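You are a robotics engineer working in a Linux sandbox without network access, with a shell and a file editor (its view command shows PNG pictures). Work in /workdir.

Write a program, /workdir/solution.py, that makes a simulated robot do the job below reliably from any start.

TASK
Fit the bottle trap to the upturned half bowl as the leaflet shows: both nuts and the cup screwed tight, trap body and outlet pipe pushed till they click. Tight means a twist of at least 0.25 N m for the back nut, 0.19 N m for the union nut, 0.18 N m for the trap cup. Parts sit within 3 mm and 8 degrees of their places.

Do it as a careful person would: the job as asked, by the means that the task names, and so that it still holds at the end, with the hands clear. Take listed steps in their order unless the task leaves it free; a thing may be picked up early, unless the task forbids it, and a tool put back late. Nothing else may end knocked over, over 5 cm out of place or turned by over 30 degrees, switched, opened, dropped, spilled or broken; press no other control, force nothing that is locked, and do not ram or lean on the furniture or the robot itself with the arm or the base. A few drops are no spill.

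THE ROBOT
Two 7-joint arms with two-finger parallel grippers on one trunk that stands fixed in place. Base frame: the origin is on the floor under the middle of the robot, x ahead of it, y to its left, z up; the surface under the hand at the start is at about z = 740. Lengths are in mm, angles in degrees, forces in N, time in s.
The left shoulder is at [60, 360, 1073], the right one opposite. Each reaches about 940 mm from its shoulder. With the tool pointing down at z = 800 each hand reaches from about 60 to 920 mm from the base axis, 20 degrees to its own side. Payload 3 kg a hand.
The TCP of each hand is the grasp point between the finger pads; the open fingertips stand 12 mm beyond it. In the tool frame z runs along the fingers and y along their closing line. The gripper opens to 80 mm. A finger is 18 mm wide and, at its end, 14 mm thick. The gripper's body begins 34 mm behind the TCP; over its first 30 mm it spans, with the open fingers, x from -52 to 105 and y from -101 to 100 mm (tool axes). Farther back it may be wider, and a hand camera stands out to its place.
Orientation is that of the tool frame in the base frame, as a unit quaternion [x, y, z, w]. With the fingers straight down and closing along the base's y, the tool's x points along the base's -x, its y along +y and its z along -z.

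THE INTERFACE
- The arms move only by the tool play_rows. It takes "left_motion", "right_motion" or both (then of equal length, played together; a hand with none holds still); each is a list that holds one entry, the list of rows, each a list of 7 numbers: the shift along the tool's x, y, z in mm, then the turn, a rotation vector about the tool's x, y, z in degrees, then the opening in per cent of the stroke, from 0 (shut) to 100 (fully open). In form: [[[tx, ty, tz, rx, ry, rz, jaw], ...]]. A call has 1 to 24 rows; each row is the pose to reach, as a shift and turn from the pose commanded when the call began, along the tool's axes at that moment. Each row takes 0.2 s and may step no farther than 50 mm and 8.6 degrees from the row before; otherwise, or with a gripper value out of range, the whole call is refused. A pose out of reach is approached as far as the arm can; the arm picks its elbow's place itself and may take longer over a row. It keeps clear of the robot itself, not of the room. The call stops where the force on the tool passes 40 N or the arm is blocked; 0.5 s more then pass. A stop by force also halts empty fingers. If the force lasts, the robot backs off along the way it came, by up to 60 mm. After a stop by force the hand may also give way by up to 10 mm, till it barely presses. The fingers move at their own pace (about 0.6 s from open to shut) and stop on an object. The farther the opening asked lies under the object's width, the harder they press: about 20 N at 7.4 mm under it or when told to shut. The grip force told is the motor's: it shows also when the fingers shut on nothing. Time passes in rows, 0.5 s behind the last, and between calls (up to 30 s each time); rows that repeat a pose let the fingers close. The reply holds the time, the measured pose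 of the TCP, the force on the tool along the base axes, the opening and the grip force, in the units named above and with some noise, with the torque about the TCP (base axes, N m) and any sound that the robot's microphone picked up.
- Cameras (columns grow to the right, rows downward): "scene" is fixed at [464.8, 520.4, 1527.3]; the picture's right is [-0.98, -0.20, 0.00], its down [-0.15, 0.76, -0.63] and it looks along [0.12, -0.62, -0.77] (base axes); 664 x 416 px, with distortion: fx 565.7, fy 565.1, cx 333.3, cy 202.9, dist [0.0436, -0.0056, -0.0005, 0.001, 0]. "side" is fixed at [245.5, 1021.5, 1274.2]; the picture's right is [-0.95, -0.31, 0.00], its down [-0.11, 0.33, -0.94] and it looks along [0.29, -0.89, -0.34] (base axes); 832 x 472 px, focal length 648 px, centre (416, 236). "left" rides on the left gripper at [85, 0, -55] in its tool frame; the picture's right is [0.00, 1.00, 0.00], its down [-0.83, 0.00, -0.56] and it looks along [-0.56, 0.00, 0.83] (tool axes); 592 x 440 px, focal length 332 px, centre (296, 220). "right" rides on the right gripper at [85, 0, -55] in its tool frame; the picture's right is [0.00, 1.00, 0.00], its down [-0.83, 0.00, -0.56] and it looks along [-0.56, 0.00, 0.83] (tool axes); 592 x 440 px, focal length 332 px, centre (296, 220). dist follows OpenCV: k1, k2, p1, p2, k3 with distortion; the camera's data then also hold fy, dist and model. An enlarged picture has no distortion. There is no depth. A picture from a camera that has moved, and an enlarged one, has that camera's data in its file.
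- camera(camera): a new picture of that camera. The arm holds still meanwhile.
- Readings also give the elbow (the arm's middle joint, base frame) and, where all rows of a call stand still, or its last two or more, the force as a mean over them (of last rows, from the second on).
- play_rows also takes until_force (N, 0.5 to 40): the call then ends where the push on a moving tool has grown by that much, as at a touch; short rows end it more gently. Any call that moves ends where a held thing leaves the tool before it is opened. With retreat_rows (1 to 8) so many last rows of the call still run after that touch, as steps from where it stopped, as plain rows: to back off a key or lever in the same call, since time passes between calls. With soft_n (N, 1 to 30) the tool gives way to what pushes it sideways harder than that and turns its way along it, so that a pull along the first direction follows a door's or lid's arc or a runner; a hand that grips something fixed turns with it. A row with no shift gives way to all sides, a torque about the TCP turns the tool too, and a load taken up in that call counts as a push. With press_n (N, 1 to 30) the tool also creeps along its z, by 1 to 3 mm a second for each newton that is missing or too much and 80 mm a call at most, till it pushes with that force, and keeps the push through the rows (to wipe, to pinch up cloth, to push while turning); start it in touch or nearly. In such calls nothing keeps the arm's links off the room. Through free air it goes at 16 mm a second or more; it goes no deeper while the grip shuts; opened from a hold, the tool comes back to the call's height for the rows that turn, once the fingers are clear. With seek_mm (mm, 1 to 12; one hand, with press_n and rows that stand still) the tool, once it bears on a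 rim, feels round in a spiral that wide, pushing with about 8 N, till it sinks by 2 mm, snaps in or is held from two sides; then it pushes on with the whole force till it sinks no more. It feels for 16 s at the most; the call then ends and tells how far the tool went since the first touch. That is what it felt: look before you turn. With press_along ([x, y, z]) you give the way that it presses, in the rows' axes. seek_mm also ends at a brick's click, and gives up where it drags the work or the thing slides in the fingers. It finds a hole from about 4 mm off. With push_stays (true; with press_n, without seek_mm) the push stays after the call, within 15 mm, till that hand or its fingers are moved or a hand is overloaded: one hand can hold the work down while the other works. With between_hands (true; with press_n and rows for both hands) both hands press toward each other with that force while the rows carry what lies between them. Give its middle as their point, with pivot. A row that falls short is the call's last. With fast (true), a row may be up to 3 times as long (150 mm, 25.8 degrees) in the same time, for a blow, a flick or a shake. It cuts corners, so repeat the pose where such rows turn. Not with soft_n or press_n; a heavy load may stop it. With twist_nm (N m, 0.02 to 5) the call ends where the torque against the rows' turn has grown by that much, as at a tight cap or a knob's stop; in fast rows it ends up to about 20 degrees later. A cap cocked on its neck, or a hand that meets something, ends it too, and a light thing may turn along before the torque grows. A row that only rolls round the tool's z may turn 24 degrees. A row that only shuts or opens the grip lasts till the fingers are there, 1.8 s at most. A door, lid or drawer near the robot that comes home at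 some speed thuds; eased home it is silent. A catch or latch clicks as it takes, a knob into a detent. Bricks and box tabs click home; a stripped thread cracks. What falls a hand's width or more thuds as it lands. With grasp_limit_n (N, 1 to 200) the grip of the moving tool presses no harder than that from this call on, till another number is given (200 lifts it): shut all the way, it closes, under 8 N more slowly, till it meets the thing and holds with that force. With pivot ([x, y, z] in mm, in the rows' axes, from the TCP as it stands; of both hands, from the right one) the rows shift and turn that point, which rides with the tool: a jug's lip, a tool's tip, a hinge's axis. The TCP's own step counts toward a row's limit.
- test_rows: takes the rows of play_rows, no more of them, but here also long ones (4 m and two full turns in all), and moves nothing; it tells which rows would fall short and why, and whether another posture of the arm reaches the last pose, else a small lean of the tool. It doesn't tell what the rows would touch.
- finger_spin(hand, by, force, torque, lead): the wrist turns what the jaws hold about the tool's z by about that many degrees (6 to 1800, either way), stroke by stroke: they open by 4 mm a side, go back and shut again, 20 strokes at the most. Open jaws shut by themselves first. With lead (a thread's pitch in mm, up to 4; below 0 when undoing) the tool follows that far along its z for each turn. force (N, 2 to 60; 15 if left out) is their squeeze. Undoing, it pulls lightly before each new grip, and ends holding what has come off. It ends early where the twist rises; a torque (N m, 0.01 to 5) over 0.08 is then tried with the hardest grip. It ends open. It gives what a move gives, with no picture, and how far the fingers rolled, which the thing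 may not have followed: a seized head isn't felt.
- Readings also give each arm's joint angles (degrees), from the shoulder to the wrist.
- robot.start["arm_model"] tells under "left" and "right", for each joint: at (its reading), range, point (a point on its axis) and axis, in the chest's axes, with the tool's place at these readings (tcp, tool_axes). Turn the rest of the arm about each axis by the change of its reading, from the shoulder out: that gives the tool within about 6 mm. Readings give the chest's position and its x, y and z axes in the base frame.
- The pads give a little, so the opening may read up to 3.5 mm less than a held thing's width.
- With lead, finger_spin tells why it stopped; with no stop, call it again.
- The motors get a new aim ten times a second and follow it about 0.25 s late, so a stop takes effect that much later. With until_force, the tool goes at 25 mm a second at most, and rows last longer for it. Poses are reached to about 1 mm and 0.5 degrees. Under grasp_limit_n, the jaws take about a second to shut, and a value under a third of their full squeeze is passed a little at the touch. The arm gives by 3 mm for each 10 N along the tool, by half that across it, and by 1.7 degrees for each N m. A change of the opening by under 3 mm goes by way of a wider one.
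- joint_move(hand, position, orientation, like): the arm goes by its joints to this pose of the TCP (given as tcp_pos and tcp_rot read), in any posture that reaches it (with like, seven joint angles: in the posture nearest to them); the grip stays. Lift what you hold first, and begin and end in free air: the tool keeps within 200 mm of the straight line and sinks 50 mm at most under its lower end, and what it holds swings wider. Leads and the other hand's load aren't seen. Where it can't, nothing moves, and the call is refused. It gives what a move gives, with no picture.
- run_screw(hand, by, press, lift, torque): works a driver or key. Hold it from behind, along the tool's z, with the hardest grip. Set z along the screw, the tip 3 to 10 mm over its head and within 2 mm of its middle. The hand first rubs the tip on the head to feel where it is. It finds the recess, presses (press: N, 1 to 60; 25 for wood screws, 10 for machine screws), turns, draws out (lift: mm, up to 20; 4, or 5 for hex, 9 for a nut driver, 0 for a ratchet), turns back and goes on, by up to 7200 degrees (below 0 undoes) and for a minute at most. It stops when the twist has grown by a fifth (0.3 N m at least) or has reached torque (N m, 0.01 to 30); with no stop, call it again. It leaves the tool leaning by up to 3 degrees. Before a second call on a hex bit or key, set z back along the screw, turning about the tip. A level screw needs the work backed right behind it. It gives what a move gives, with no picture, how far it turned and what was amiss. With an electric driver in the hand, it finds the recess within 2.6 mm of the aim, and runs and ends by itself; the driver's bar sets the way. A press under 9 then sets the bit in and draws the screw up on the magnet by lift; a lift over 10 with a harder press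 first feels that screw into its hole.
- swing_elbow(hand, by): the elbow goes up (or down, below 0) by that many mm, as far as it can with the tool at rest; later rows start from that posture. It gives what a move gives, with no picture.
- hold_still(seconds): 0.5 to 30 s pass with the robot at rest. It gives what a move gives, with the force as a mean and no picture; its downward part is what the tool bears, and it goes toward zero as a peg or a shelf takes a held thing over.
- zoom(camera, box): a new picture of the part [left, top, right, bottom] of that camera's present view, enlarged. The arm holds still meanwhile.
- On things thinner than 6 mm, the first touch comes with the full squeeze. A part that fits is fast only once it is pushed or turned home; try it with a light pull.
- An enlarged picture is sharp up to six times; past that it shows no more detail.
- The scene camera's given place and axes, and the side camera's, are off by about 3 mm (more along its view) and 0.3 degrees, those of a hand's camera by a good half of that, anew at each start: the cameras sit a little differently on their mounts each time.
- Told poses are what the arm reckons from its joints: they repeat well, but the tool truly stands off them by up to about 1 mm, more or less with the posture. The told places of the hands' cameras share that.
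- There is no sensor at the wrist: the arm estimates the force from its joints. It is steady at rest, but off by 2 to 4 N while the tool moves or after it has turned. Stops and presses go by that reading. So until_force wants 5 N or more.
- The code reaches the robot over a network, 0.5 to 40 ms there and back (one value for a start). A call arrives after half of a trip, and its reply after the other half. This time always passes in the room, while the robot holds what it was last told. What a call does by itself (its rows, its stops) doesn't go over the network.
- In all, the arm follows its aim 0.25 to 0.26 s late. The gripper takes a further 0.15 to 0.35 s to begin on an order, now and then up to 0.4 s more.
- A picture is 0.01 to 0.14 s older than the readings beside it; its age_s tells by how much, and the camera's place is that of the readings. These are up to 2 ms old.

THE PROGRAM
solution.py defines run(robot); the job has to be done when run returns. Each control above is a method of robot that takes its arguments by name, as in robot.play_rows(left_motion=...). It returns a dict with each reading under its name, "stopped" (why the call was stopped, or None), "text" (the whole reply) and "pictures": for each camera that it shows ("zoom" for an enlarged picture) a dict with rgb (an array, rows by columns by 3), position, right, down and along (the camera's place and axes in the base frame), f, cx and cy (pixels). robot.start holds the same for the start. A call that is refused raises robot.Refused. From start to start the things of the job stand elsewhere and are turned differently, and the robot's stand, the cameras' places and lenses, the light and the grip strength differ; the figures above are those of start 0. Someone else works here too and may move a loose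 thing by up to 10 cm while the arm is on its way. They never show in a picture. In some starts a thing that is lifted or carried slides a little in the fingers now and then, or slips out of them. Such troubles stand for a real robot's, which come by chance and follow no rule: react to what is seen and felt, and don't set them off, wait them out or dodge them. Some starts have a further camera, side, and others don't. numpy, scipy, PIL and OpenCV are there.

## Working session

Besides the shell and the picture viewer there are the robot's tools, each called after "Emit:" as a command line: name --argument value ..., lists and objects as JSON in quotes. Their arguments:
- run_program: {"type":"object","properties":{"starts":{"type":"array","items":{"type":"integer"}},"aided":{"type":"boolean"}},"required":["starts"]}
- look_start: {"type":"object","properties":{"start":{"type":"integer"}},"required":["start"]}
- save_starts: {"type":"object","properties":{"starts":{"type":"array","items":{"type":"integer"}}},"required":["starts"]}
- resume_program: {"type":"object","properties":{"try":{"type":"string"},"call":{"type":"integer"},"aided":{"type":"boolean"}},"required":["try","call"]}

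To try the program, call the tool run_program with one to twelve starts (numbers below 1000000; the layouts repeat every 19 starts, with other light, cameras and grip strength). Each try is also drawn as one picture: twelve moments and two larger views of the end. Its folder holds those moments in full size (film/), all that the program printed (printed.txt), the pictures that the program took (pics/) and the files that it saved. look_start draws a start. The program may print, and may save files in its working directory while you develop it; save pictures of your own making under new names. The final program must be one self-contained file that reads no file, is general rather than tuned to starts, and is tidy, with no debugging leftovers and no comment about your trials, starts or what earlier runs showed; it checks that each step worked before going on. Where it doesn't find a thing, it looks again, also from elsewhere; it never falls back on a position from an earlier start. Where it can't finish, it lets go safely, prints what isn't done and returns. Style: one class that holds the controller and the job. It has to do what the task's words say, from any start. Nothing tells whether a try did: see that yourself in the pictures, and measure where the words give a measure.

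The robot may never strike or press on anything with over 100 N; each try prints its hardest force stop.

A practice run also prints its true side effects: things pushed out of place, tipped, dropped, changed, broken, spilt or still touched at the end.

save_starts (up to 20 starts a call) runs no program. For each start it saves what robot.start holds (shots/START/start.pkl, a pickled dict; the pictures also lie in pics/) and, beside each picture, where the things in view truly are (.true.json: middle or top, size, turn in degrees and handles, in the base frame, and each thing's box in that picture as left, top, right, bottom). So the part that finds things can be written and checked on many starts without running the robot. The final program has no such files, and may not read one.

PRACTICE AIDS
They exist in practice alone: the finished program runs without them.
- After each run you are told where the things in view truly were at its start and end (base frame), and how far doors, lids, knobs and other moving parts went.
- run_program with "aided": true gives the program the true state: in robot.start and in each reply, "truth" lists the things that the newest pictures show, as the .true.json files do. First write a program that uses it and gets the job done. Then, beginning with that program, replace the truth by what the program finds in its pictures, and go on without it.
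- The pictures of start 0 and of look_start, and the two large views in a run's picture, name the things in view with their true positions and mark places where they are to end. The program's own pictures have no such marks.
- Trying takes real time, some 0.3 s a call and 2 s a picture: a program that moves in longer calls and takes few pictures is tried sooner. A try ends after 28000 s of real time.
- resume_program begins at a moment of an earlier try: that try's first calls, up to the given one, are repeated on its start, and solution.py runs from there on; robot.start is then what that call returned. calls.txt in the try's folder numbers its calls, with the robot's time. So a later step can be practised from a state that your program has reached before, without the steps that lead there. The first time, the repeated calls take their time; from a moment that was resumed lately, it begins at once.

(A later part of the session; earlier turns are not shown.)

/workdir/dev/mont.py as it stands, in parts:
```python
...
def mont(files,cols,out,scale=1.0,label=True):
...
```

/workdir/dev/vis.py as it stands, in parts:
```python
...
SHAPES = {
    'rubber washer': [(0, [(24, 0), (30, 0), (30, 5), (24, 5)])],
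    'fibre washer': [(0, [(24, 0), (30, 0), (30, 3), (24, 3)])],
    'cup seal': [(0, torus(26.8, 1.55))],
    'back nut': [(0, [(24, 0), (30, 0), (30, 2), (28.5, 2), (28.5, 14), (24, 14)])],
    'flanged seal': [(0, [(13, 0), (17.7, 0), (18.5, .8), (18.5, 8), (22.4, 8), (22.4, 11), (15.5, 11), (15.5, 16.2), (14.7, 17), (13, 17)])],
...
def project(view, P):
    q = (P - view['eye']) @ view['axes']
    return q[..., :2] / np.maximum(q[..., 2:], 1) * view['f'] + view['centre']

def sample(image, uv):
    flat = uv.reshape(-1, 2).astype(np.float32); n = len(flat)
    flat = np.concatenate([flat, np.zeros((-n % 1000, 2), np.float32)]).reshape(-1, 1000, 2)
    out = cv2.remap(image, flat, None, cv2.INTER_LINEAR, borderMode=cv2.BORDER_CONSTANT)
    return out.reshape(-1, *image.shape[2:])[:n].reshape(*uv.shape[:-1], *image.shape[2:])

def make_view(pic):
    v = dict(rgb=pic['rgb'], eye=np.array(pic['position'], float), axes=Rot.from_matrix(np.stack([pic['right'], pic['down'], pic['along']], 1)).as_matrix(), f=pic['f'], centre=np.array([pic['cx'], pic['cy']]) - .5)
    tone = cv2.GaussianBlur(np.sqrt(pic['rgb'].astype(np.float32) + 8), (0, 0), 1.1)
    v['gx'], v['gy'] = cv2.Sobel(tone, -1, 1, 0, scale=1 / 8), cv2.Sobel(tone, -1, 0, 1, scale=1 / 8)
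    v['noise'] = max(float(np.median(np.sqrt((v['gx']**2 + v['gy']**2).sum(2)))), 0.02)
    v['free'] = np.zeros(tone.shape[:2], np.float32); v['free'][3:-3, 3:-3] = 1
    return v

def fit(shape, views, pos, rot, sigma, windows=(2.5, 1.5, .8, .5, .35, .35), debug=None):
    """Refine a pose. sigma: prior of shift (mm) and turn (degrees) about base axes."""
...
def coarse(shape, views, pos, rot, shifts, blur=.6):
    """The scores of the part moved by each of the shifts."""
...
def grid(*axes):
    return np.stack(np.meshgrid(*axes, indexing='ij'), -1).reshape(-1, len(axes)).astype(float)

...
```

```bash
cd /workdir && cat dev/run10.py && cat dev/run9.py && sed -n 1,60p dev/run8.py && cat tab.py && python tab.py | head -60
```

```text
def where(s,robot,n):
    for cam in ('right','scene','left','side'):
        robot.camera(camera=cam); r=robot.hold_still(seconds=.5)
        for t in r['truth']:
            if t['name']==n: return np.r_[t['centre'][:2],t['foot_top_z'][0]],t['yaw']
def run(robot):
    s=P(robot); I=np.eye(3); h='right'; BODY='trap body'
    s.mount['right']=np.array([-1.129,-0.956,0.833,-0.027,-0.015,0.006]); s.mount['left']=np.array([2.974,-1.896,-1.285,-0.055,-0.128,-0.122])
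    B=np.array([602.05,-70.2,886.2]); rot=turn('z',-96); s.safe=1010
    def keep(v,tag):
        pickle.dump({k:v[k] for k in ('rgb','eye','axes','f','centre','free')},open(f'view_{tag}.pkl','wb'))
    def target(h,R,tag):
        s.move(h,B+UP*135,R,hold=3); v=s.look(h,[B+UP*40,B+UP*75],50); keep(v,tag)
        return s.locate(BODY,v,B,rot,[3,3,3,0,0,3])
    def inhand(h,n,T,R,up=20):
        top=max(z for r,z in SHAPES[n][0][1])
        goal=T+UP*up-R@s.held[0]; p,_=s.tcp(h)
        s.move(h,[goal[0],goal[1],max(p[2],goal[2])],R); s.move(h,goal,R,hold=3)
        p,Q=s.tcp(h); pos,ro=p+Q@s.held[0],Q@s.held[1]
        v=s.look(h,[pos,pos+UP*top],36); keep(v,'hand_'+n.replace(' ','_')); s.locate(n,v,pos,ro,[3,3,3,3,3,0],tag='hand')
        g=T-R@(s.held[0]*[1,0,1]); s.move(h,g+UP*3,R); s.exact(h,g+UP*2,R); return g
    for rows in ([[0,0,-50,0,0,0,50]],[[-400,0,0,0,0,0,50],[-400,0,0,0,0,170,50],[0,0,0,0,0,170,50],[0,0,0,0,0,300,50]]):
        r=robot.test_rows(right_motion=[rows]); print({k:v for k,v in r.items()})
    s.move(h,s.tcp(h)[0]+UP*40); s.move(h,[300,-520,1100],tool(0))
    h='left'; R=tool(-96); t=target(h,R,'l0')
    n='cup seal'; s.move(h,[790,85,1010],tool(-98)); s.pick(h,n,np.array([808.3,79,749.]),I,-98,-2.5,58)
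    g=inhand(h,n,t['pos']+UP*74.7,R)
    s.move(h,g-UP*7,R,step=2,until_force=6); s.rep(h,'on'); s.truth(n)
    s.away(h,58,60); s.truth(n,'upturned half bowl'); t=target(h,R,'l1')
    s.move(h,s.tcp(h)[0]+UP*60); s.move(h,[300,520,1100],tool(30))
    h='right'; R=tool(84); t=target(h,R,'r0')
    n='dip tube'; s.pick(h,n,np.array([421,-309,740.]),I,90,56,36)
    g=inhand(h,n,t['pos']+UP*74.7,R)
    s.move(h,g-UP*53,R,step=3,until_force=6); s.rep(h,'on'); s.truth(n)
    p,_=s.tcp(h); s.move(h,p-UP*2,R,hold=2); s.rep(h,'push'); s.truth(n)
    s.away(h,36,40); s.truth(n,'upturned half bowl'); t=target(h,R,'r1')
    s.safe=1020
    n='trap cup'; s.pick(h,n,np.array([523,-264,740.]),I,90,28,58)
    g=inhand(h,n,t['pos']+UP*74.7,R,35)
    s.move(h,g-UP*15,R,step=2,until_force=6); s.rep(h,'on'); s.truth(n,BODY)
    def roll(a,jaw,rate=23,**kw):
        k=int(np.ceil(abs(a)/rate)); s.jaw[h]=jaw
        s.last=robot.play_rows(**{h+'_motion':[[[0,0,0,0,0,a*i/k,jaw] for i in range(1,k+1)]]},**kw)
    def jaws(j):
        s.jaw[h]=j; s.last=robot.play_rows(**{h+'_motion':[[[0,0,0,0,0,0,j]]*2]})
    roll(150,0,press_n=6); s.rep(h,'first'); s.truth(n,BODY); total=150
    for k in range(7):
        T=s.last[h+'_wrist_torque'][2]; jaws(85); print('twist',T-s.last[h+'_wrist_torque'][2])
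        if s.last['stopped'] or (k and stopped): break
        roll(-270,85); jaws(0); print(s.last[h+'_joint angles'])
        roll(270,0,press_n=6,twist_nm=.35); total+=270; s.rep(h,f'stroke {total}'); stopped=s.last['stopped']; print(s.last[h+'_joint angles']); s.truth(n,BODY,'upturned half bowl')
    roll(-40,85); jaws(0)
    for k in range(3):
        roll(12,0,press_n=8); s.rep(h,'seg'); s.truth(n,BODY,'upturned half bowl')
    T=s.last[h+'_wrist_torque'][2]; jaws(85); print('twist',T-s.last[h+'_wrist_torque'][2])
    s.move(h,s.tcp(h)[0]+UP*50); s.move(h,R=tool(40)); s.move(h,R=R)
    c,yaw=where(s,robot,BODY); rot=turn('z',yaw); B=c-24*rot[:,0]; B[2]=886.2; R=tool(yaw+180)
    s.move(h,B+UP*160+rot[:,0]*30,R,hold=3); v=s.look(h,[B+UP*60+rot[:,0]*57,B+UP*70],40); keep(v,'r2'); t=s.locate(BODY,v,B,rot,[3,3,3,0,0,5])
    n='outlet pipe'; s.pick(h,n,np.array([426,-233,740.]),I,90,50,32)
    g=inhand(h,n,t['pos']+UP*73+t['rot'][:,0]*57,R)
    s.move(h,g-UP*40,R,step=2,until_force=7); s.rep(h,'on'); s.truth(n)
    for k in range(5):
        p,_=s.tcp(h); s.move(h,p-UP*2,R,hold=2); s.rep(h,'push'); s.truth(n,'upturned half bowl')
        if s.last[h+'_force'][2]>14: break
    s.away(h,32,60); s.truth(n,BODY,'trap cup','upturned half bowl')
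def where(s,robot,n):
    for cam in ('right','scene','left','side'):
        robot.camera(camera=cam); r=robot.hold_still(seconds=.5)
        for t in r['truth']:
            if t['name']==n: return np.r_[t['centre'][:2],t['foot_top_z'][0]],t['yaw']
def rel(s,robot):
    robot.camera(camera='scene'); q=robot.hold_still(seconds=.5); T={t['name']:t for t in q['truth']}
    b=T.get('upturned half bowl')
    print('     bowl',b['yaw'],[(n,T[n]['centre'][2],T[n]['foot_top_z'],(T[n]['yaw']-b['yaw'])%360) for n in ('union nut','flanged tailpiece','flanged seal') if n in T])
def run(robot):
    s=P(robot); I=np.eye(3); h='right'
    s.mount['right']=np.array([-1.129,-0.956,0.833,-0.027,-0.015,0.006]); s.mount['left']=np.array([2.974,-1.896,-1.285,-0.055,-0.128,-0.122])
    W=np.array([601.38,-70.9]); az=28
    def pose(phi,z,back=0,lean=60):
        R=tool(180+az+phi,lean); return np.array([W[0],W[1],z])-R[:,2]*(3+back),R
    W=np.array([601.6,-70.4]); z=851; a=-72
    def stroke(a0,a1,tag,press):
        q,Q=s.tcp(h); al=[float(x) for x in Q.T@-UP]; T0=s.last['right_wrist_torque'][2]
        n=int(abs(a1-a0)/7)+2
        s.play(h,[pose(a0,z)]*1+[pose(b,z) for b in np.linspace(a0,a1,n)[1:]],**(dict(press_n=press,press_along=al) if press else {})); s.rep(h,f'{tag} dT {s.last["right_wrist_torque"][2]-T0:.2f}')
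    for k,(a0,ends,press) in enumerate([(-45,[-57,-69,-81,-40,-55,-70,-85,-40,-55,-70,-85],8),(-50,[-20,-35,-50,-62,-74],0),(-60,[-72],8)]):
        s.play(h,[pose(b,z) for b in np.linspace(a,a0,14)[1:]]+[pose(a0,z)],jaw=85)
        s.play(h,[pose(a0,z)]*3,jaw=0); s.rep(h,'shut')
        for a1 in ends:
            stroke(a0,a1,f'fwd{k} {a0}->{a1}',press); a0=a1; rel(s,robot)
        q,Q=s.tcp(h); a=np.degrees(np.arctan2(Q[1,2],Q[0,2]))-az
        r=robot.play_rows(right_motion=[[[0,0,0,0,0,0,85]]*3]); s.last=r; s.jaw[h]=85; s.rep(h,'opened'); rel(s,robot)
def where(s,robot,n):
    for cam in ('right','scene','left','side'):
        robot.camera(camera=cam); r=robot.hold_still(seconds=.5)
        for t in r['truth']:
            if t['name']==n: return np.r_[t['centre'][:2],t['foot_top_z'][0]],t['yaw']
def rel(s,robot):
    robot.camera(camera='scene'); q=robot.hold_still(seconds=.5); T={t['name']:t for t in q['truth']}
    b=T.get('upturned half bowl')
    print('     bowl',b['yaw'],[(n,T[n]['centre'][2],T[n]['foot_top_z'],(T[n]['yaw']-b['yaw'])%360) for n in ('union nut','flanged tailpiece','flanged seal') if n in T])
def run(robot):
    s=P(robot); I=np.eye(3); h='right'
    s.mount['right']=np.array([-1.129,-0.956,0.833,-0.027,-0.015,0.006]); s.mount['left']=np.array([2.974,-1.896,-1.285,-0.055,-0.128,-0.122])
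    W=np.array([601.38,-70.9]); az=28
    def pose(phi,z,back=0,lean=60):
        R=tool(180+az+phi,lean); return np.array([W[0],W[1],z])-R[:,2]*(3+back),R
    z=851; a=-22
    def stroke(a0,a1,tag):
        q,Q=s.tcp(h); al=[float(x) for x in Q.T@-UP]; T0=s.last['right_wrist_torque'][2]
        n=int(abs(a1-a0)/7)+2
        s.play(h,[pose(a0,z)]*2+[pose(b,z) for b in np.linspace(a0,a1,n)[1:]],press_n=8,press_along=al); s.rep(h,f'{tag} dT {s.last["right_wrist_torque"][2]-T0:.2f}')
    for k,(a0,ends) in enumerate([(-20,[-35,-50,-65,-80,-95,-110]),(-40,[-52,-20,-35,-50,-65,-80,-95,-110]),(-60,[-72])]):
        s.play(h,[pose(b,z) for b in np.linspace(a,a0,14)[1:]]+[pose(a0,z)],jaw=85)
        s.play(h,[pose(a0,z)]*3,jaw=0); s.rep(h,'shut')
        for a1 in ends:
            stroke(a0,a1,f'fwd{k} {a0}->{a1}'); a0=a1
            if k==1: rel(s,robot)
        q,Q=s.tcp(h); a=np.degrees(np.arctan2(Q[1,2],Q[0,2]))-az
        r=robot.play_rows(right_motion=[[[0,0,0,0,0,0,85]]*3]); s.last=r; s.jaw[h]=85; s.rep(h,'opened'); rel(s,robot)
    s.move(h,*pose(a,z,70),step=20); s.move(h,s.tcp(h)[0]+UP*100); s.move(h,R=tool(95)); print(s.last['right_joint angles'])
    s.safe=930
    by=where(s,robot,'upturned half bowl'); R=tool(by[1]+180)
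    s.move(h,np.r_[by[0][:2],960],R,hold=3)
    T=np.r_[by[0][:2],848.4]
    t=s.locate('flanged tailpiece',s.look(h,[T+UP*30,T+UP*62],30),T,I,[3,3,2,0,0,0],tag='empty')
    n='trap body'; s.move(h,[616,-260,960]); c,yaw=where(s,robot,n); rot=turn('z',yaw); print(c,yaw,by)
    s.pick(h,n,c-24*rot[:,0],rot,yaw+180,45,57)
    T=t['pos']+UP*62
    if s.last[h+'_width']<54: return
    goal=T+UP*25-R@s.held[0]
    s.move(h,goal-R[:,0]*0,R,hold=3)
    p,Q=s.tcp(h); pos,rot=p+Q@s.held[0],Q@s.held[1]
    r=s.locate(n,s.look(h,[pos,pos+UP*75],60),pos,rot,[3,3,3,3,3,3],tag='hand')
    held=(Q.T@(r['pos']-p),Q.T@r['rot']); print('  held',held[0],held[0]-s.held[0])
    robot.camera(camera=h)
    g=T-R@held[0]
    s.move(h,g+UP*3,R); s.exact(h,g+UP*2,R)
    s.move(h,g-UP*8,R,step=2,until_force=7); s.rep(h,'on'); s.truth(n)
    s.move(h,g-UP*40,R,step=2,until_force=7); s.rep(h,'on'); s.truth(n)
    for k in range(7):
        p,_=s.tcp(h); s.move(h,p-UP*2,R,hold=2); s.rep(h,'push'); s.truth(n)
        if s.last[h+'_force'][2]>24: break
    s.away(h,57,70); s.truth(n,'upturned half bowl')
    B,byaw=where(s,robot,n); rot=turn('z',byaw); B=B-24*rot[:,0]; print('B',B,byaw)
    for yaw in (90,0):
        s.move(h,B+UP*150+turn('z',yaw)[:,0]*50,tool(yaw),hold=2); s.locate(n,s.look(h,[B+UP*40,B+UP*75],50),B,rot,[3,3,3,0,0,3])
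import json,glob,pickle,numpy as np
names=['upturned half bowl','rubber washer','fibre washer','cup seal','washer rest','back nut','flanged seal','flanged tailpiece','union nut','trap body','dip tube','trap cup','outlet pipe']
for s in range(19):
    T={}
    for f in glob.glob(f'shots/{s}/pics/*.true.json'):
        for t in json.load(open(f))['things']: T[t['name']]=t
    st=pickle.load(open(f'shots/{s}/start.pkl','rb'))
    print('==',s,list(st['pictures']),st['pictures']['scene']['position'],st['left_tcp_pos'],st['right_tcp_pos'],st['chest position'], st['pictures']['left']['rgb'].shape, st['pictures']['left']['f'], st['pictures']['left'].get('dist'))
    print('  '+' | '.join(f"{n.split()[0][:4]}{n.split()[-1][:4]} {T[n]['centre'][0]:.0f},{T[n]['centre'][1]:.0f},{T[n]['yaw']:.0f}" if n in T else n+' --' for n in names))
    print('  sizes', [ (T[n]['size'],T[n]['foot_top_z']) for n in ['upturned half bowl','washer rest'] if n in T], [ (n,t['centre'][:2]) for n,t in T.items() if n not in names])
== 0 ['scene', 'right', 'left', 'side'] [ 464.8  520.4 1527.3] [570.1, 149.3, 1101.1] [633.4, -295.7, 1051.8] [0.1, -0.0, 1073.1] (440, 592, 3) 332.3 None
  uptubowl 602,-73,-88 | rubbwash 631,103,-98 | fibrwash 720,91,-98 | cupseal 809,79,-98 | washer rest -- | backnut 530,151,-100 | flanseal 521,73,-90 | flantail 801,-96,15 | unionut 806,-232,-10 | trapbody 616,-279,-85 | diptube 421,-309,-123 | trapcup 523,-264,-5 | outlpipe 426,-233,-80
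  sizes [([174.0, 274.0, 106.0], [740.0, 846.0])] [('sump seal', [555.0, -405.0]), ('flat screen', [695.0, -405.0]), ('seal rest', [555.0, -405.0]), ('blue filter cartridge', [595.0, 262.0])]
== 1 ['scene', 'right', 'left', 'side'] [-112.4  821.  1575.4] [502.6, 257.6, 1113.5] [502.2, -179.4, 1119.5] [0.0, 0.1, 1073.0] (440, 592, 3) 332.3 None
  uptubowl 640,61,-80 | rubbwash 541,254,-92 | fibrwash 631,251,-92 | cupseal 721,247,-92 | washrest 631,251,-92 | backnut 424,151,3 | flanseal 464,250,71 | flantail 781,-104,-83 | unionut 784,-187,-35 | trapbody 621,-200,179 | diptube 650,-120,122 | trapcup 472,-219,-70 | outlpipe 433,-11,15
  sizes [([174.0, 274.0, 106.0], [740.0, 846.0]), ([34.0, 236.0, 9.0], [740.0, 749.0])] [('blue filter cartridge', [595.0, 362.0]), ('fine filter', [457.0, -305.0]), ('white filter cartridge', [685.0, 362.0])]
== 2 ['scene', 'right', 'left', 'side'] [ 368.4 -755.7 1358.1] [588.4, 279.8, 1031.7] [507.1, -211.3, 1034.7] [0.1, 0.1, 1073.0] (440, 592, 3) 332.3 None
  uptubowl 660,-15,-90 | rubbwash 580,205,-92 | fibrwash 670,202,-92 | cupseal 760,199,-92 | washer rest -- | backnut 486,175,30 | flanseal 470,-46,144 | flantail 467,-216,-106 | unionut 796,-222,109 | trapbody 619,-153,-5 | diptube 513,-282,82 | trapcup 604,-262,-105 | outlpipe 755,125,111
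  sizes [([174.0, 274.0, 106.0], [740.0, 846.0])] [('blue filter cartridge', [645.0, 312.0]), ('outlet elbow', [620.0, 392.0]), ('white filter cartridge', [735.0, 312.0]), ('fine filter', [507.0, -355.0])]
== 3 ['scene', 'right', 'left', 'side'] [ 169.3 -969.5 1634.9] [507.4, 249.0, 1115.1] [637.2, -219.8, 1064.0] [-0.1, -0.2, 1072.9] (440, 592, 3) 332.3 None
  uptubowl 610,-15,-90 | rubbwash 609,144,-92 | fibrwash 699,142,-92 | cupseal 789,139,-92 | washer rest -- | backnut 463,146,165 | flanseal 407,-19,151 | flantail 803,3,-108 | unionut 775,-199,-101 | trapbody 650,-195,-100 | diptube 525,-257,74 | trapcup 545,-161,29 | outlpipe 406,-248,-96
  sizes [([174.0, 274.0, 106.0], [740.0, 846.0])] [('blue filter cartridge', [595.0, 312.0]), ('sump seal', [555.0, -355.0]), ('flat screen', [695.0, -355.0]), ('seal rest', [555.0, -355.0])]
== 4 ['scene', 'right', 'left', 'side'] [ 219.  -693.3 1505.8] [620.7, 180.4, 1110.2] [522.5, -196.2, 1130.0] [-0.0, 0.1, 1073.0] (440, 592, 3) 332.3 None
  uptubowl 621,-41,-85 | rubbwash 601,135,-91 | fibrwash 691,134,-91 | cupseal 781,132,-91 | washrest 691,134,-91 | backnut 484,138,37 | flanseal 419,23,109 | flantail 750,-177,0 | unionut 683,-289,140 | trapbody 449,-220,86 | diptube 581,-215,106 | trapcup 565,-309,-20 | outlpipe 435,-320,155
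  sizes [([174.0, 274.0, 106.0], [740.0, 846.0]), ([34.0, 236.0, 9.0], [740.0, 749.0])] [('blue filter cartridge', [595.0, 262.0]), ('white filter cartridge', [685.0, 262.0]), ('black filter cartridge', [775.0, 262.0])]
== 5 ['scene', 'right', 'left', 'side'] [ 958.4 -889.2 1753.5] [533.4, 144.4, 1040.8] [456.6, -246.5, 1043.2] [0.0, -0.0, 1072.9] (440, 592, 3) 332.3 None
  uptubowl 667,-83,-89 | rubbwash 573,146,-92 | fibrwash 663,142,-92 | cupseal 753,139,-92 | washrest 663,142,-92 | backnut 470,132,75 | flanseal 666,55,17 | flantail 753,-220,77 | unionut 815,-318,-1 | trapbody 649,-283,-87 | diptube 462,23,43 | trapcup 469,-117,-173 | outlpipe 444,-265,-150
  sizes [([174.0, 274.0, 106.0], [740.0, 846.0]), ([34.0, 236.0, 9.0], [740.0, 749.0])] [('blue filter cartridge', [595.0, 262.0]), ('fine filter', [457.0, -405.0]), ('white filter cartridge', [685.0, 262.0])]
== 6 ['scene', 'right', 'left', 'side'] [  107.9 -1362.3  1843.8] [524.7, 225.1, 1063.4] [505.7, -284.2, 1107.4] [-0.1, 0.0, 1073.0] (440, 592, 3) 332.3 None
  uptubowl 681,-23,-87 | rubbwash 634,203,-88 | fibrwash 724,205,-88 | cupseal 814,208,-88 | washer rest -- | backnut 543,189,-74 | flanseal 499,-7,176 | flantail 781,-158,-3 | unionut 866,-279,-114 | trapbody 676,-212,-80 | diptube 572,113,-105 | trapcup 526,-267,-129 | outlpipe 492,-145,156
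  sizes [([174.0, 274.0, 106.0], [740.0, 846.0])] [('blue filter cartridge', [645.0, 312.0]), ('fine filter', [507.0, -355.0]), ('outlet elbow', [620.0, 393.0]), ('white filter cartridge', [735.0, 312.0])]
== 7 ['scene', 'right', 'left', 'side'] [ 296.3 -756.7 1400.6] [616.9, 151.5, 1044.4] [607.0, -294.4, 1108.0] [0.1, 0.1, 1073.0] (440, 592, 3) 332.3 None
  uptubowl 685,-23,-91 | rubbwash 599,157,-92 | fibrwash 689,154,-92 | cupseal 778,150,-92 | washrest 689,154,-92 | backnut 504,113,-92 | flanseal 461,-141,-161 | flantail 788,-201,-60 | unionut 780,-314,-88 | trapbody 686,-208,-112 | diptube 502,-29,117 | trapcup 558,-308,-118 | outlpipe 545,-171,-145
  sizes [([174.0, 274.0, 106.0], [740.0, 846.0]), ([34.0, 236.0, 9.0], [740.0, 749.0])] [('blue filter cartridge', [645.0, 262.0]), ('white filter cartridge', [735.0, 262.0]), ('outlet elbow', [620.0, 343.0])]
== 8 ['scene', 'right', 'left', 'side'] [ 877.9  507.  1547.3] [498.2, 154.7, 1112.9] [584.9, -374.0, 1058.6] [-0.0, 0.1, 1073.2] (440, 592, 3) 332.3 None
  uptubowl 662,-63,-89 | rubbwash 562,143,-106 | fibrwash 648,118,-106 | cupseal 735,94,-106 | washer rest -- | backnut 466,44,-12 | flanseal 468,-93,113 | flantail 852,-217,-56 | unionut 865,-330,-91 | trapbody 714,-280,-70 | diptube 629,-242,-179 | trapcup 570,-310,98 | outlpipe 561,-206,-58
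  sizes [([174.0, 274.0, 106.0], [740.0, 846.0])] [('fine filter', [507.0, -405.0]), ('sump seal', [605.0, -405.0]), ('seal rest', [605.0, -405.0]), ('blue nozzle', [587.0, -515.0])]
== 9 ['scene', 'right', 'left', 'side'] [ 177.2 -904.  1648.5] [550.9, 248.2, 1076.0] [669.2, -192.6, 1090.0] [-0.0, -0.0, 1073.2] (440, 592, 3) 332.3 None
  uptubowl 631,-26,-93 | rubbwash 557,209,-90 | fibrwash 647,209,-90 | cupseal 737,209,-90 | washrest 647,209,-90 | backnut 462,123,-111 | flanseal 643,130,-173 | flantail 739,-160,80 | unionut 833,-259,-41 | trapbody 635,-189,-90 | diptube 548,-165,-98 | trapcup 527,-278,94 | outlpipe 459,-192,153
  sizes [([174.0, 274.0, 106.0], [740.0, 846.0]), ([34.0, 236.0, 9.0], [740.0, 749.0])] [('blue filter cartridge', [595.0, 312.0]), ('white filter cartridge', [685.0, 312.0]), ('outlet elbow', [570.0, 393.0])]
== 10 ['scene', 'right', 'left', 'side'] [ 799.3  581.5 1580.9] [518.8, 279.8, 1089.8] [507.4, -184.5, 1102.6] [0.1, -0.0, 1073.2] (440, 592, 3) 332.3 None
  uptubowl 650,61,-81 | rubbwash 661,254,-89 | fibrwash 751,255,-89 | cupseal 841,256,-89 | washer rest -- | backnut 428,155,64 | flanseal 452,-36,57 | flantail 751,-95,-165 | unionut 759,-212,-89 | trapbody 644,-176,-83 | diptube 422,39,-60 | trapcup 511,-177,140 | outlpipe 426,-196,-172
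  sizes [([174.0, 274.0, 106.0], [740.0, 846.0])] [('blue filter cartridge', [595.0, 362.0]), ('fine filter', [457.0, -305.0]), ('white filter cartridge', [685.0, 362.0]), ('outlet elbow', [570.0, 443.0])]
== 11 ['scene', 'right', 'left', 'side'] [ 174.6  572.6 1434.7] [554.8, 245.4, 1121.9] [612.0, -282.6, 1110.6] [0.1, -0.0, 1072.9] (440, 592, 3) 332.3 None
  uptubowl 635,-24,86 | rubbwash 551,140,-87 | fibrwash 641,144,-87 | cupseal 730,148,-87 | washer rest -- | backnut 418,139,-139 | flanseal 439,-73,62 | flantail 734,-171,-98 | unionut 742,-267,-93 | trapbody 621,-207,173 | diptube 441,-171,64 | trapcup 475,-266,-22 | outlpipe 571,-315,59
  sizes [([174.0, 274.0, 106.0], [740.0, 846.0])] [('blue filter cartridge', [595.0, 262.0]), ('white filter cartridge', [685.0, 262.0]), ('outlet elbow', [570.0, 342.0]), ('sump seal', [555.0, -405.0])]
== 12 ['scene', 'right', 'left', 'side'] [ 956.   358.7 1563.4] [515.9, 206.0, 1130.4] [586.1, -325.2, 1034.6] [0.1, 0.0, 1073.0] (440, 592, 3) 332.3 None
  uptubowl 648,-41,-80 | rubbwash 539,155,-88 | fibrwash 629,157,-88 | cupseal 719,160,-88 | washer rest -- | backnut 396,120,-86 | flanseal 418,-18,-112 | flantail 738,-199,64 | unionut 750,-306,-83 | trapbody 635,-261,-95 | diptube 544,-206,-64 | trapcup 506,-305,-66 | outlpipe 460,-123,164
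  sizes [([174.0, 274.0, 106.0], [740.0, 846.0])] [('sump seal', [555.0, -405.0]), ('seal rest', [555.0, -405.0]), ('fine filter', [457.0, -405.0]), ('flat screen', [695.0, -405.0])]
== 13 ['scene', 'right', 'left', 'side'] [ 163.4 -596.6 1395.6] [475.9, 270.4, 1047.3] [582.1, -225.2, 1087.8] [-0.1, -0.1, 1073.0] (440, 592, 3) 332.3 None
  uptubowl 638,49,-93 | rubbwash 525,225,-83 | fibrwash 614,235,-83 | cupseal 703,246,-83 | washrest 614,235,-83 | backnut 429,249,-25 | flanseal 441,155,-177 | flantail 770,-130,154 | unionut 430,-206,-58 | trapbody 675,-122,71 | diptube 451,69,-53 | trapcup 460,-119,3 | outlpipe 533,-182,-3
  sizes [([174.0, 274.0, 106.0], [740.0, 846.0]), ([34.0, 236.0, 9.0], [740.0, 749.0])] [('blue filter cartridge', [595.0, 362.0]), ('outlet elbow', [570.0, 443.0]), ('sump seal', [555.0, -305.0])]
== 14 ['scene', 'right', 'left', 'side'] [ 383.1  497.7 1400. ] [407.0, 49.7, 1084.3] [490.0, -342.8, 1060.7] [-0.0, -0.1, 1072.9] (440, 592, 3) 332.3 None
  uptubowl 723,-170,-89 | rubbwash 654,42,-89 | fibrwash 744,43,-89 | cupseal 834,45,-89 | washer rest -- | backnut 544,62,-24 | flanseal 539,-28,103 | flantail 864,-337,-78 | unionut 553,-332,-124 | trapbody 762,-368,-77 | diptube 716,-32,-144 | trapcup 550,-435,98 | outlpipe 534,-142,26
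  sizes [([174.0, 274.0, 106.0], [740.0, 846.0])] [('fine filter', [557.0, -505.0]), ('sump seal', [655.0, -505.0]), ('seal rest', [655.0, -505.0]), ('blue filter cartridge', [695.0, 162.0])]
== 15 ['scene', 'right', 'left', 'side'] [ 341.3 -774.4 1443.6] [670.3, 184.9, 1038.9] [558.2, -331.5, 1031.1] [-0.0, 0.2, 1072.8] (440, 592, 3) 332.3 None
  uptubowl 622,-165,-92 | rubbwash 540,48,-88 | fibrwash 630,51,-88 | cupseal 720,55,-88 | washer rest -- | backnut 440,-12,-180 | flanseal 542,-28,-104 | flantail 750,-305,-79 | unionut 748,-382,-92 | trapbody 646,-357,-97 | diptube 557,-395,-165 | trapcup 458,-393,86 | outlpipe 442,-278,102
  sizes [([174.0, 274.0, 106.0], [740.0, 846.0])] [('white filter cartridge', [685.0, 162.0]), ('blue filter cartridge', [595.0, 162.0]), ('black filter cartridge', [775.0, 162.0]), ('end stopper', [655.0, 230.0])]
== 16 ['scene', 'right', 'left', 'side'] [ 742.4 -492.8 1602.7] [543.8, 321.8, 1118.6] [517.3, -153.0, 1084.5] [-0.1, 0.0, 1072.9] (440, 592, 3) 332.3 None
  uptubowl 610,-15,-90 | rubbwash 580,200,-89 | fibrwash 670,202,-89 | cupseal 760,203,-89 | washer rest -- | backnut 441,149,93 | flanseal 735,118,113 | flantail 734,-165,-88 | unionut 727,-247,-91 | trapbody 654,-176,-91 | diptube 419,-32,-26 | trapcup 515,-251,87 | outlpipe 564,-154,89
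  sizes [([174.0, 274.0, 106.0], [740.0, 846.0])] [('blue filter cartridge', [595.0, 312.0]), ('outlet elbow', [570.0, 392.0]), ('white filter cartridge', [685.0, 312.0]), ('fine filter', [457.0, -355.0])]
== 17 ['scene', 'right', 'left', 'side'] [ 223.5 -812.5 1666.2] [560.6, 320.3, 1074.5] [581.2, -208.6, 1130.1] [-0.1, -0.1, 1073.0] (440, 592, 3) 332.3 None
  uptubowl 660,35,-90 | rubbwash 586,239,-86 | fibrwash 676,246,-86 | cupseal 765,252,-86 | washrest 676,246,-86 | backnut 481,192,31 | flanseal 670,172,85 | flantail 735,-121,-86 | unionut 803,-203,149 | trapbody 636,-175,-92 | diptube 507,-116,41 | trapcup 511,-219,-26 | outlpipe 482,7,-166
  sizes [([174.0, 274.0, 106.0], [740.0, 846.0]), ([34.0, 236.0, 9.0], [740.0, 749.0])] [('blue filter cartridge', [645.0, 362.0]), ('outlet elbow', [620.0, 443.0]), ('white filter cartridge', [735.0, 362.0])]
== 18 ['scene', 'right', 'left', 'side'] [ 712.7 -682.  1603.4] [616.4, 187.6, 1093.9] [567.0, -395.9, 1068.2] [0.1, 0.1, 1073.0] (440, 592, 3) 332.3 None
  uptubowl 751,-108,-89 | rubbwash 613,69,-96 | fibrwash 703,59,-96 | cupseal 792,50,-96 | washer rest -- | backnut 541,-31,6 | flanseal 537,-254,78 | flantail 852,-267,-180 | unionut 848,-357,-77 | trapbody 744,-277,-96 | diptube 569,-183,-136 | trapcup 638,-372,-89 | outlpipe 563,-382,-103
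  sizes [([174.0, 274.0, 106.0], [740.0, 846.0])] [('fine filter', [557.0, -455.0]), ('blue filter cartridge', [695.0, 212.0]), ('sump seal', [655.0, -455.0]), ('seal rest', [655.0, -455.0])]
```

View /workdir/start0/pics/000_scene.png

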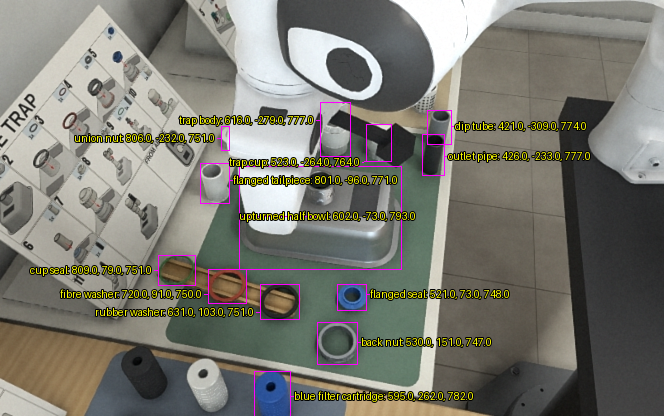

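```bash
cd /workdir && cat > dev/data.py <<'E'
import pickle,glob,json,numpy as np
def survey(k):
    f=glob.glob(f'/workdir/runs/02[56]_start{k+19}/survey.pkl')[0]
    return pickle.load(open(f,'rb'))
def truth(k):
    T={}
    for f in glob.glob(f'/workdir/shots/{k}/pics/*.true.json'):
        for t in json.load(open(f))['things']: T[t['name']]=t
    return T
def foot(t):
    p=np.r_[t['centre'][:2],t['foot_top_z'][0]]
    if t['name']=='trap body':
        a=np.radians(t['yaw']); p=p-24*np.array([np.cos(a),np.sin(a),0])
    return p
E
cat > /tmp/a.py <<'E'
import sys; sys.path.insert(0,'/workdir/dev')
from data import *; from mont import mont; from PIL import Image
S=survey(8)
mont([Image.fromarray(S[i]['pic']['rgb']).rotate(180) for i in (4,1,10,7)],2,'/tmp/m.jpg',1.0)
names={}
for k in range(19):
    for n,t in truth(k).items(): names.setdefault(n,(t['size'],t['foot_top_z']))
for n,v in names.items(): print(n,v)
E
python /tmp/a.py
```

```text
upturned half bowl ([174.0, 274.0, 106.0], [740.0, 846.0])
rubber washer ([60.0, 60.0, 5.0], [749.0, 754.0])
fibre washer ([60.0, 60.0, 3.0], [749.0, 752.0])
flanged seal ([45.0, 45.0, 17.0], [740.0, 757.0])
flanged tailpiece ([45.0, 45.0, 62.0], [740.0, 802.0])
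dip tube ([36.0, 36.0, 68.0], [740.0, 808.0])
cup seal ([57.0, 57.0, 3.0], [749.0, 752.0])
back nut ([60.0, 60.0, 14.0], [740.0, 754.0])
union nut ([56.0, 56.0, 21.0], [740.0, 761.0])
trap body ([105.0, 57.0, 75.0], [740.0, 815.0])
trap cup ([59.0, 59.0, 47.0], [740.0, 787.0])
outlet pipe ([32.0, 32.0, 75.0], [740.0, 815.0])
sump seal ([61.0, 61.0, 4.0], [749.0, 753.0])
flat screen ([84.0, 128.0, 20.0], [740.0, 760.0])
seal rest ([34.0, 66.0, 9.0], [740.0, 749.0])
blue filter cartridge ([41.0, 39.0, 84.0], [740.0, 824.0])
fine filter ([46.0, 46.0, 58.0], [740.0, 798.0])
washer rest ([34.0, 236.0, 9.0], [740.0, 749.0])
white filter cartridge ([41.0, 39.0, 84.0], [740.0, 824.0])
outlet elbow ([33.0, 18.0, 30.0], [748.0, 778.0])
black filter cartridge ([41.0, 39.0, 84.0], [740.0, 824.0])
blue nozzle ([16.0, 16.0, 15.0], [740.0, 755.0])
end stopper ([30.0, 30.0, 22.0], [743.0, 765.0])
```

View /tmp/m.jpg

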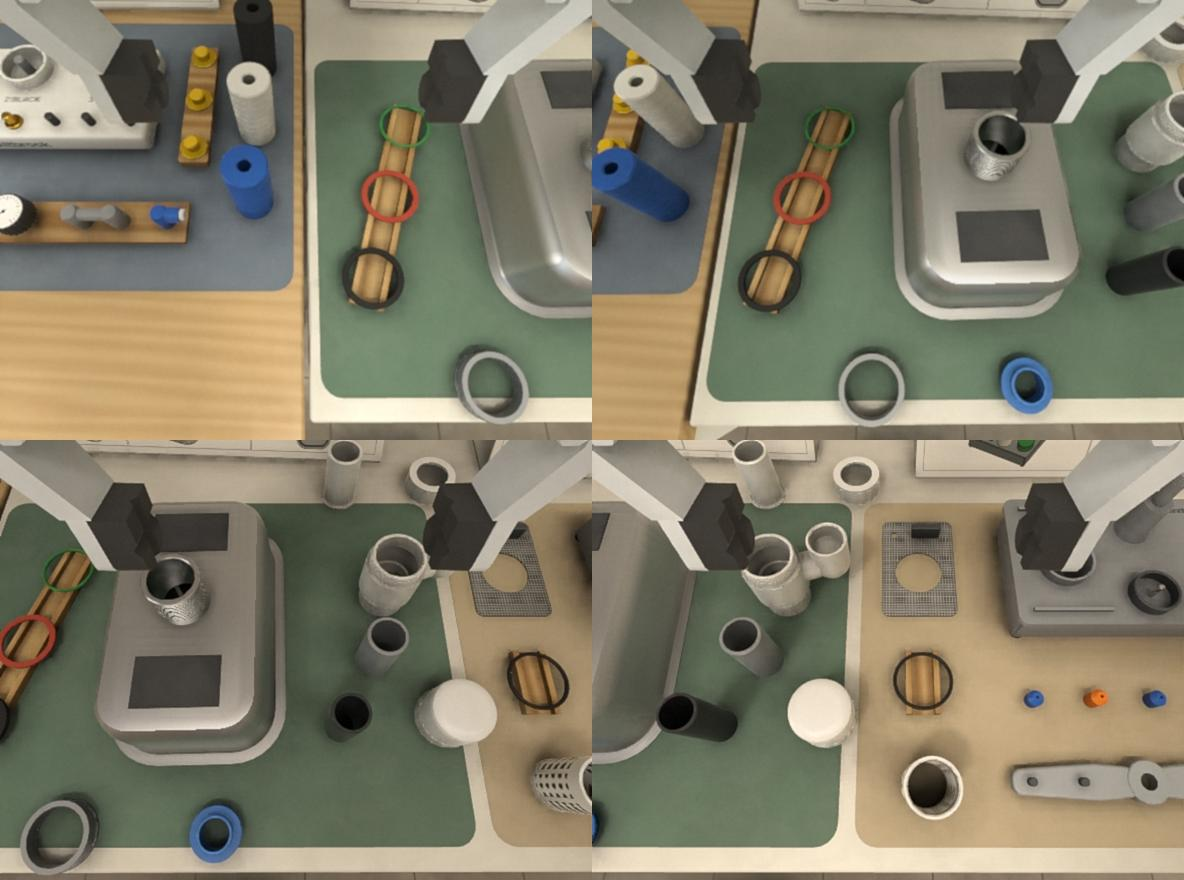

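```bash
cd /workdir && cat > /tmp/a.py <<'E'
import sys,time; sys.path.insert(0,'/workdir/dev')
from data import *; from vis import *
np.set_printoptions(suppress=True,precision=2,linewidth=200)
st=pickle.load(open('shots/0/start.pkl','rb')); print(st['arm_model']['left']['range'],st['arm_model']['right']['range'])
CAM=None
def views(k):
    out=[]
    for s in survey(k):
        v=make_view(s['pic']); p,R=s['tcp']; w=s['width']/2; v['hand']=s['hand']
        for sg in(-1,1):
            for box in (((-12,12),(w-2,w+17),(-10,15)),((-13,13),(w+5,w+29),(-36,-8))):
                c=grid(*box)*[1,sg,1]
                cv2.fillConvexPoly(v['free'],cv2.convexHull(np.clip(project(v,p+c@R.T),-5000,5000).astype(np.int32)),0)
        out.append(v)
    W=foot(truth(k)['upturned half bowl']); W[2]=810
    for h in('left','right'):
        vs=[v for v in out if v['hand']==h]
        sh=grid(np.arange(-6,6.1),np.arange(-6,6.1),np.arange(-4,4.1,2)); sc=coarse(SHAPES['waste'],vs,W,np.eye(3),sh,1)
        r=fit(SHAPES['waste'],vs,W+sh[sc.argmax()],np.eye(3),[3,3,3,0,0,0])
        print(k,h,r['pos']-W,round(r['score'],2),end=' ')
        for v in vs: v['eye']=v['eye']-(r['pos']-W)
    print()
    return out
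V=[views(k) for k in range(19)]
pickle.dump([[{a:b for a,b in v.items() if a not in('gx','gy')} for v in vs] for vs in V],open('/tmp/views.pkl','wb'))
TOP={'rubber washer':(27,5),'fibre washer':(27,3),'cup seal':(26.8,3),'back nut':(26,14),'flanged seal':(19,11),'flanged tailpiece':(17.5,62),'union nut':(24,21),'trap body':(23.5,74.7),'dip tube':(16.3,68),'trap cup':(20,45),'outlet pipe':(14.5,75)}
for n,(r,z) in TOP.items():
    C=[]
    for k in range(19):
        a=np.linspace(0,6.28,60); P=foot(truth(k)[n])+np.stack([r*np.cos(a),r*np.sin(a),0*a+z],1)
        c=np.concatenate([sample(v['rgb'],project(v,P))[sample(v['free'],project(v,P))>.99] for v in V[k]])
        C.append(np.median(c,0))
    C=np.array(C); print(n,C.min(0),np.median(C,0),C.max(0))
E
python /tmp/a.py
```

```text
[[-164.0, 164.0], [-99.0, 99.0], [-164.0, 164.0], [6.0, 174.0], [-164.0, 164.0], [-33.0, 179.0], [-209.0, 119.0]] [[-164.0, 164.0], [-99.0, 99.0], [-164.0, 164.0], [6.0, 174.0], [-164.0, 164.0], [-33.0, 179.0], [-209.0, 119.0]]
0 left [ 1.44  0.84 -2.27] 0.74 0 right [-0.17  0.22  0.53] 0.69 
1 left [ 2.13 -0.49  1.87] 0.68 1 right [-0.79  0.22 -2.55] 0.69 
2 left [-1.48 -2.47  2.19] 0.72 2 right [-2.57 -0.45  2.29] 0.66 
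3 left [-0.21 -1.8   2.86] 0.71 3 right [ 4.72 -1.92 -3.35] 0.67 
4 left [ 1.63  2.4  -1.46] 0.68 4 right [-1.6  4.  -1.4] 0.66 
5 left [-1.65  0.71 -0.89] 0.7 5 right [-2.22  1.04  0.66] 0.71 
6 left [ 2.99 -0.46  0.04] 0.59 6 right [-0.07 -0.88 -1.36] 0.74 
7 left [-1.64 -0.08  3.02] 0.64 7 right [ 0.54 -0.75 -0.31] 0.49 
8 left [2.28 1.14 0.21] 0.64 8 right [-3.04  1.4   3.81] 0.69 
9 left [-4.46  1.06  2.88] 0.71 9 right [1.07 2.58 2.81] 0.67 
10 left [ 2.25  0.64 -5.68] 0.71 10 right [ 3.85  1.81 -1.27] 0.6 
11 left [-1.86  0.63 -0.39] 0.67 11 right [-1.99  1.88  5.16] 0.61 
12 left [-3.7   0.46  4.33] 0.62 12 right [-3.51  0.21  4.08] 0.65 
13 left [-1.18  0.25  0.91] 0.6 13 right [ 2.77  2.27 -1.29] 0.47 
14 left [ 3.04 -0.57  1.09] 0.59 14 right [ 0.67 -1.8   1.95] 0.58 
15 left [ 0.2  -0.54  1.12] 0.51 15 right [0.81 1.33 4.66] 0.43 
16 left [-3.5   0.92  2.18] 0.7 16 right [1.71 0.63 3.91] 0.68 
17 left [0.11 2.46 0.64] 0.61 17 right [-0.41  0.   -2.2 ] 0.56 
18 left [0.26 0.8  1.95] 0.61 18 right [ 2.9  -0.9  -1.99] 0.64 
rubber washer [12. 11. 10.] [44. 43. 42.] [54. 53. 52.]
fibre washer [67. 24. 16.] [161.  67.  51.] [186.  79.  62.]
cup seal [27. 43. 22.] [ 67. 104.  60.] [ 88.5 126.   77. ]
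back nut [74. 73. 72.] [158. 157. 155.] [179. 180. 179.]
flanged seal [33. 54. 85.] [ 62. 104. 163.] [ 76. 124. 191.]
flanged tailpiece [164. 163. 159.] [200. 203. 194.] [253. 248. 233.]
union nut [189. 177. 157.] [203. 198. 185.] [248. 244. 240.]
trap body [178.  176.  163.5] [210. 209. 201.] [252. 248. 233.]
dip tube [80. 80. 79.] [145. 146. 143.] [167.  169.  166.5]
trap cup [199.  195.  171.5] [229. 224. 211.] [246.5 242.  237. ]
outlet pipe [50. 51. 47.] [58. 59. 56.] [67.  66.5 65. ]
```

```bash
cd /workdir && cat > /tmp/a.py <<'E'
import sys; sys.path.insert(0,'/workdir/dev')
from data import *; from mont import mont; from PIL import Image
ims=[]
for k in range(19):
    S=survey(k); ims.append(Image.fromarray(S[1]['pic']['rgb']).rotate(180))
mont(ims,5,'/tmp/m.jpg',.5)
E
python /tmp/a.py
```

```text
(no output)
```

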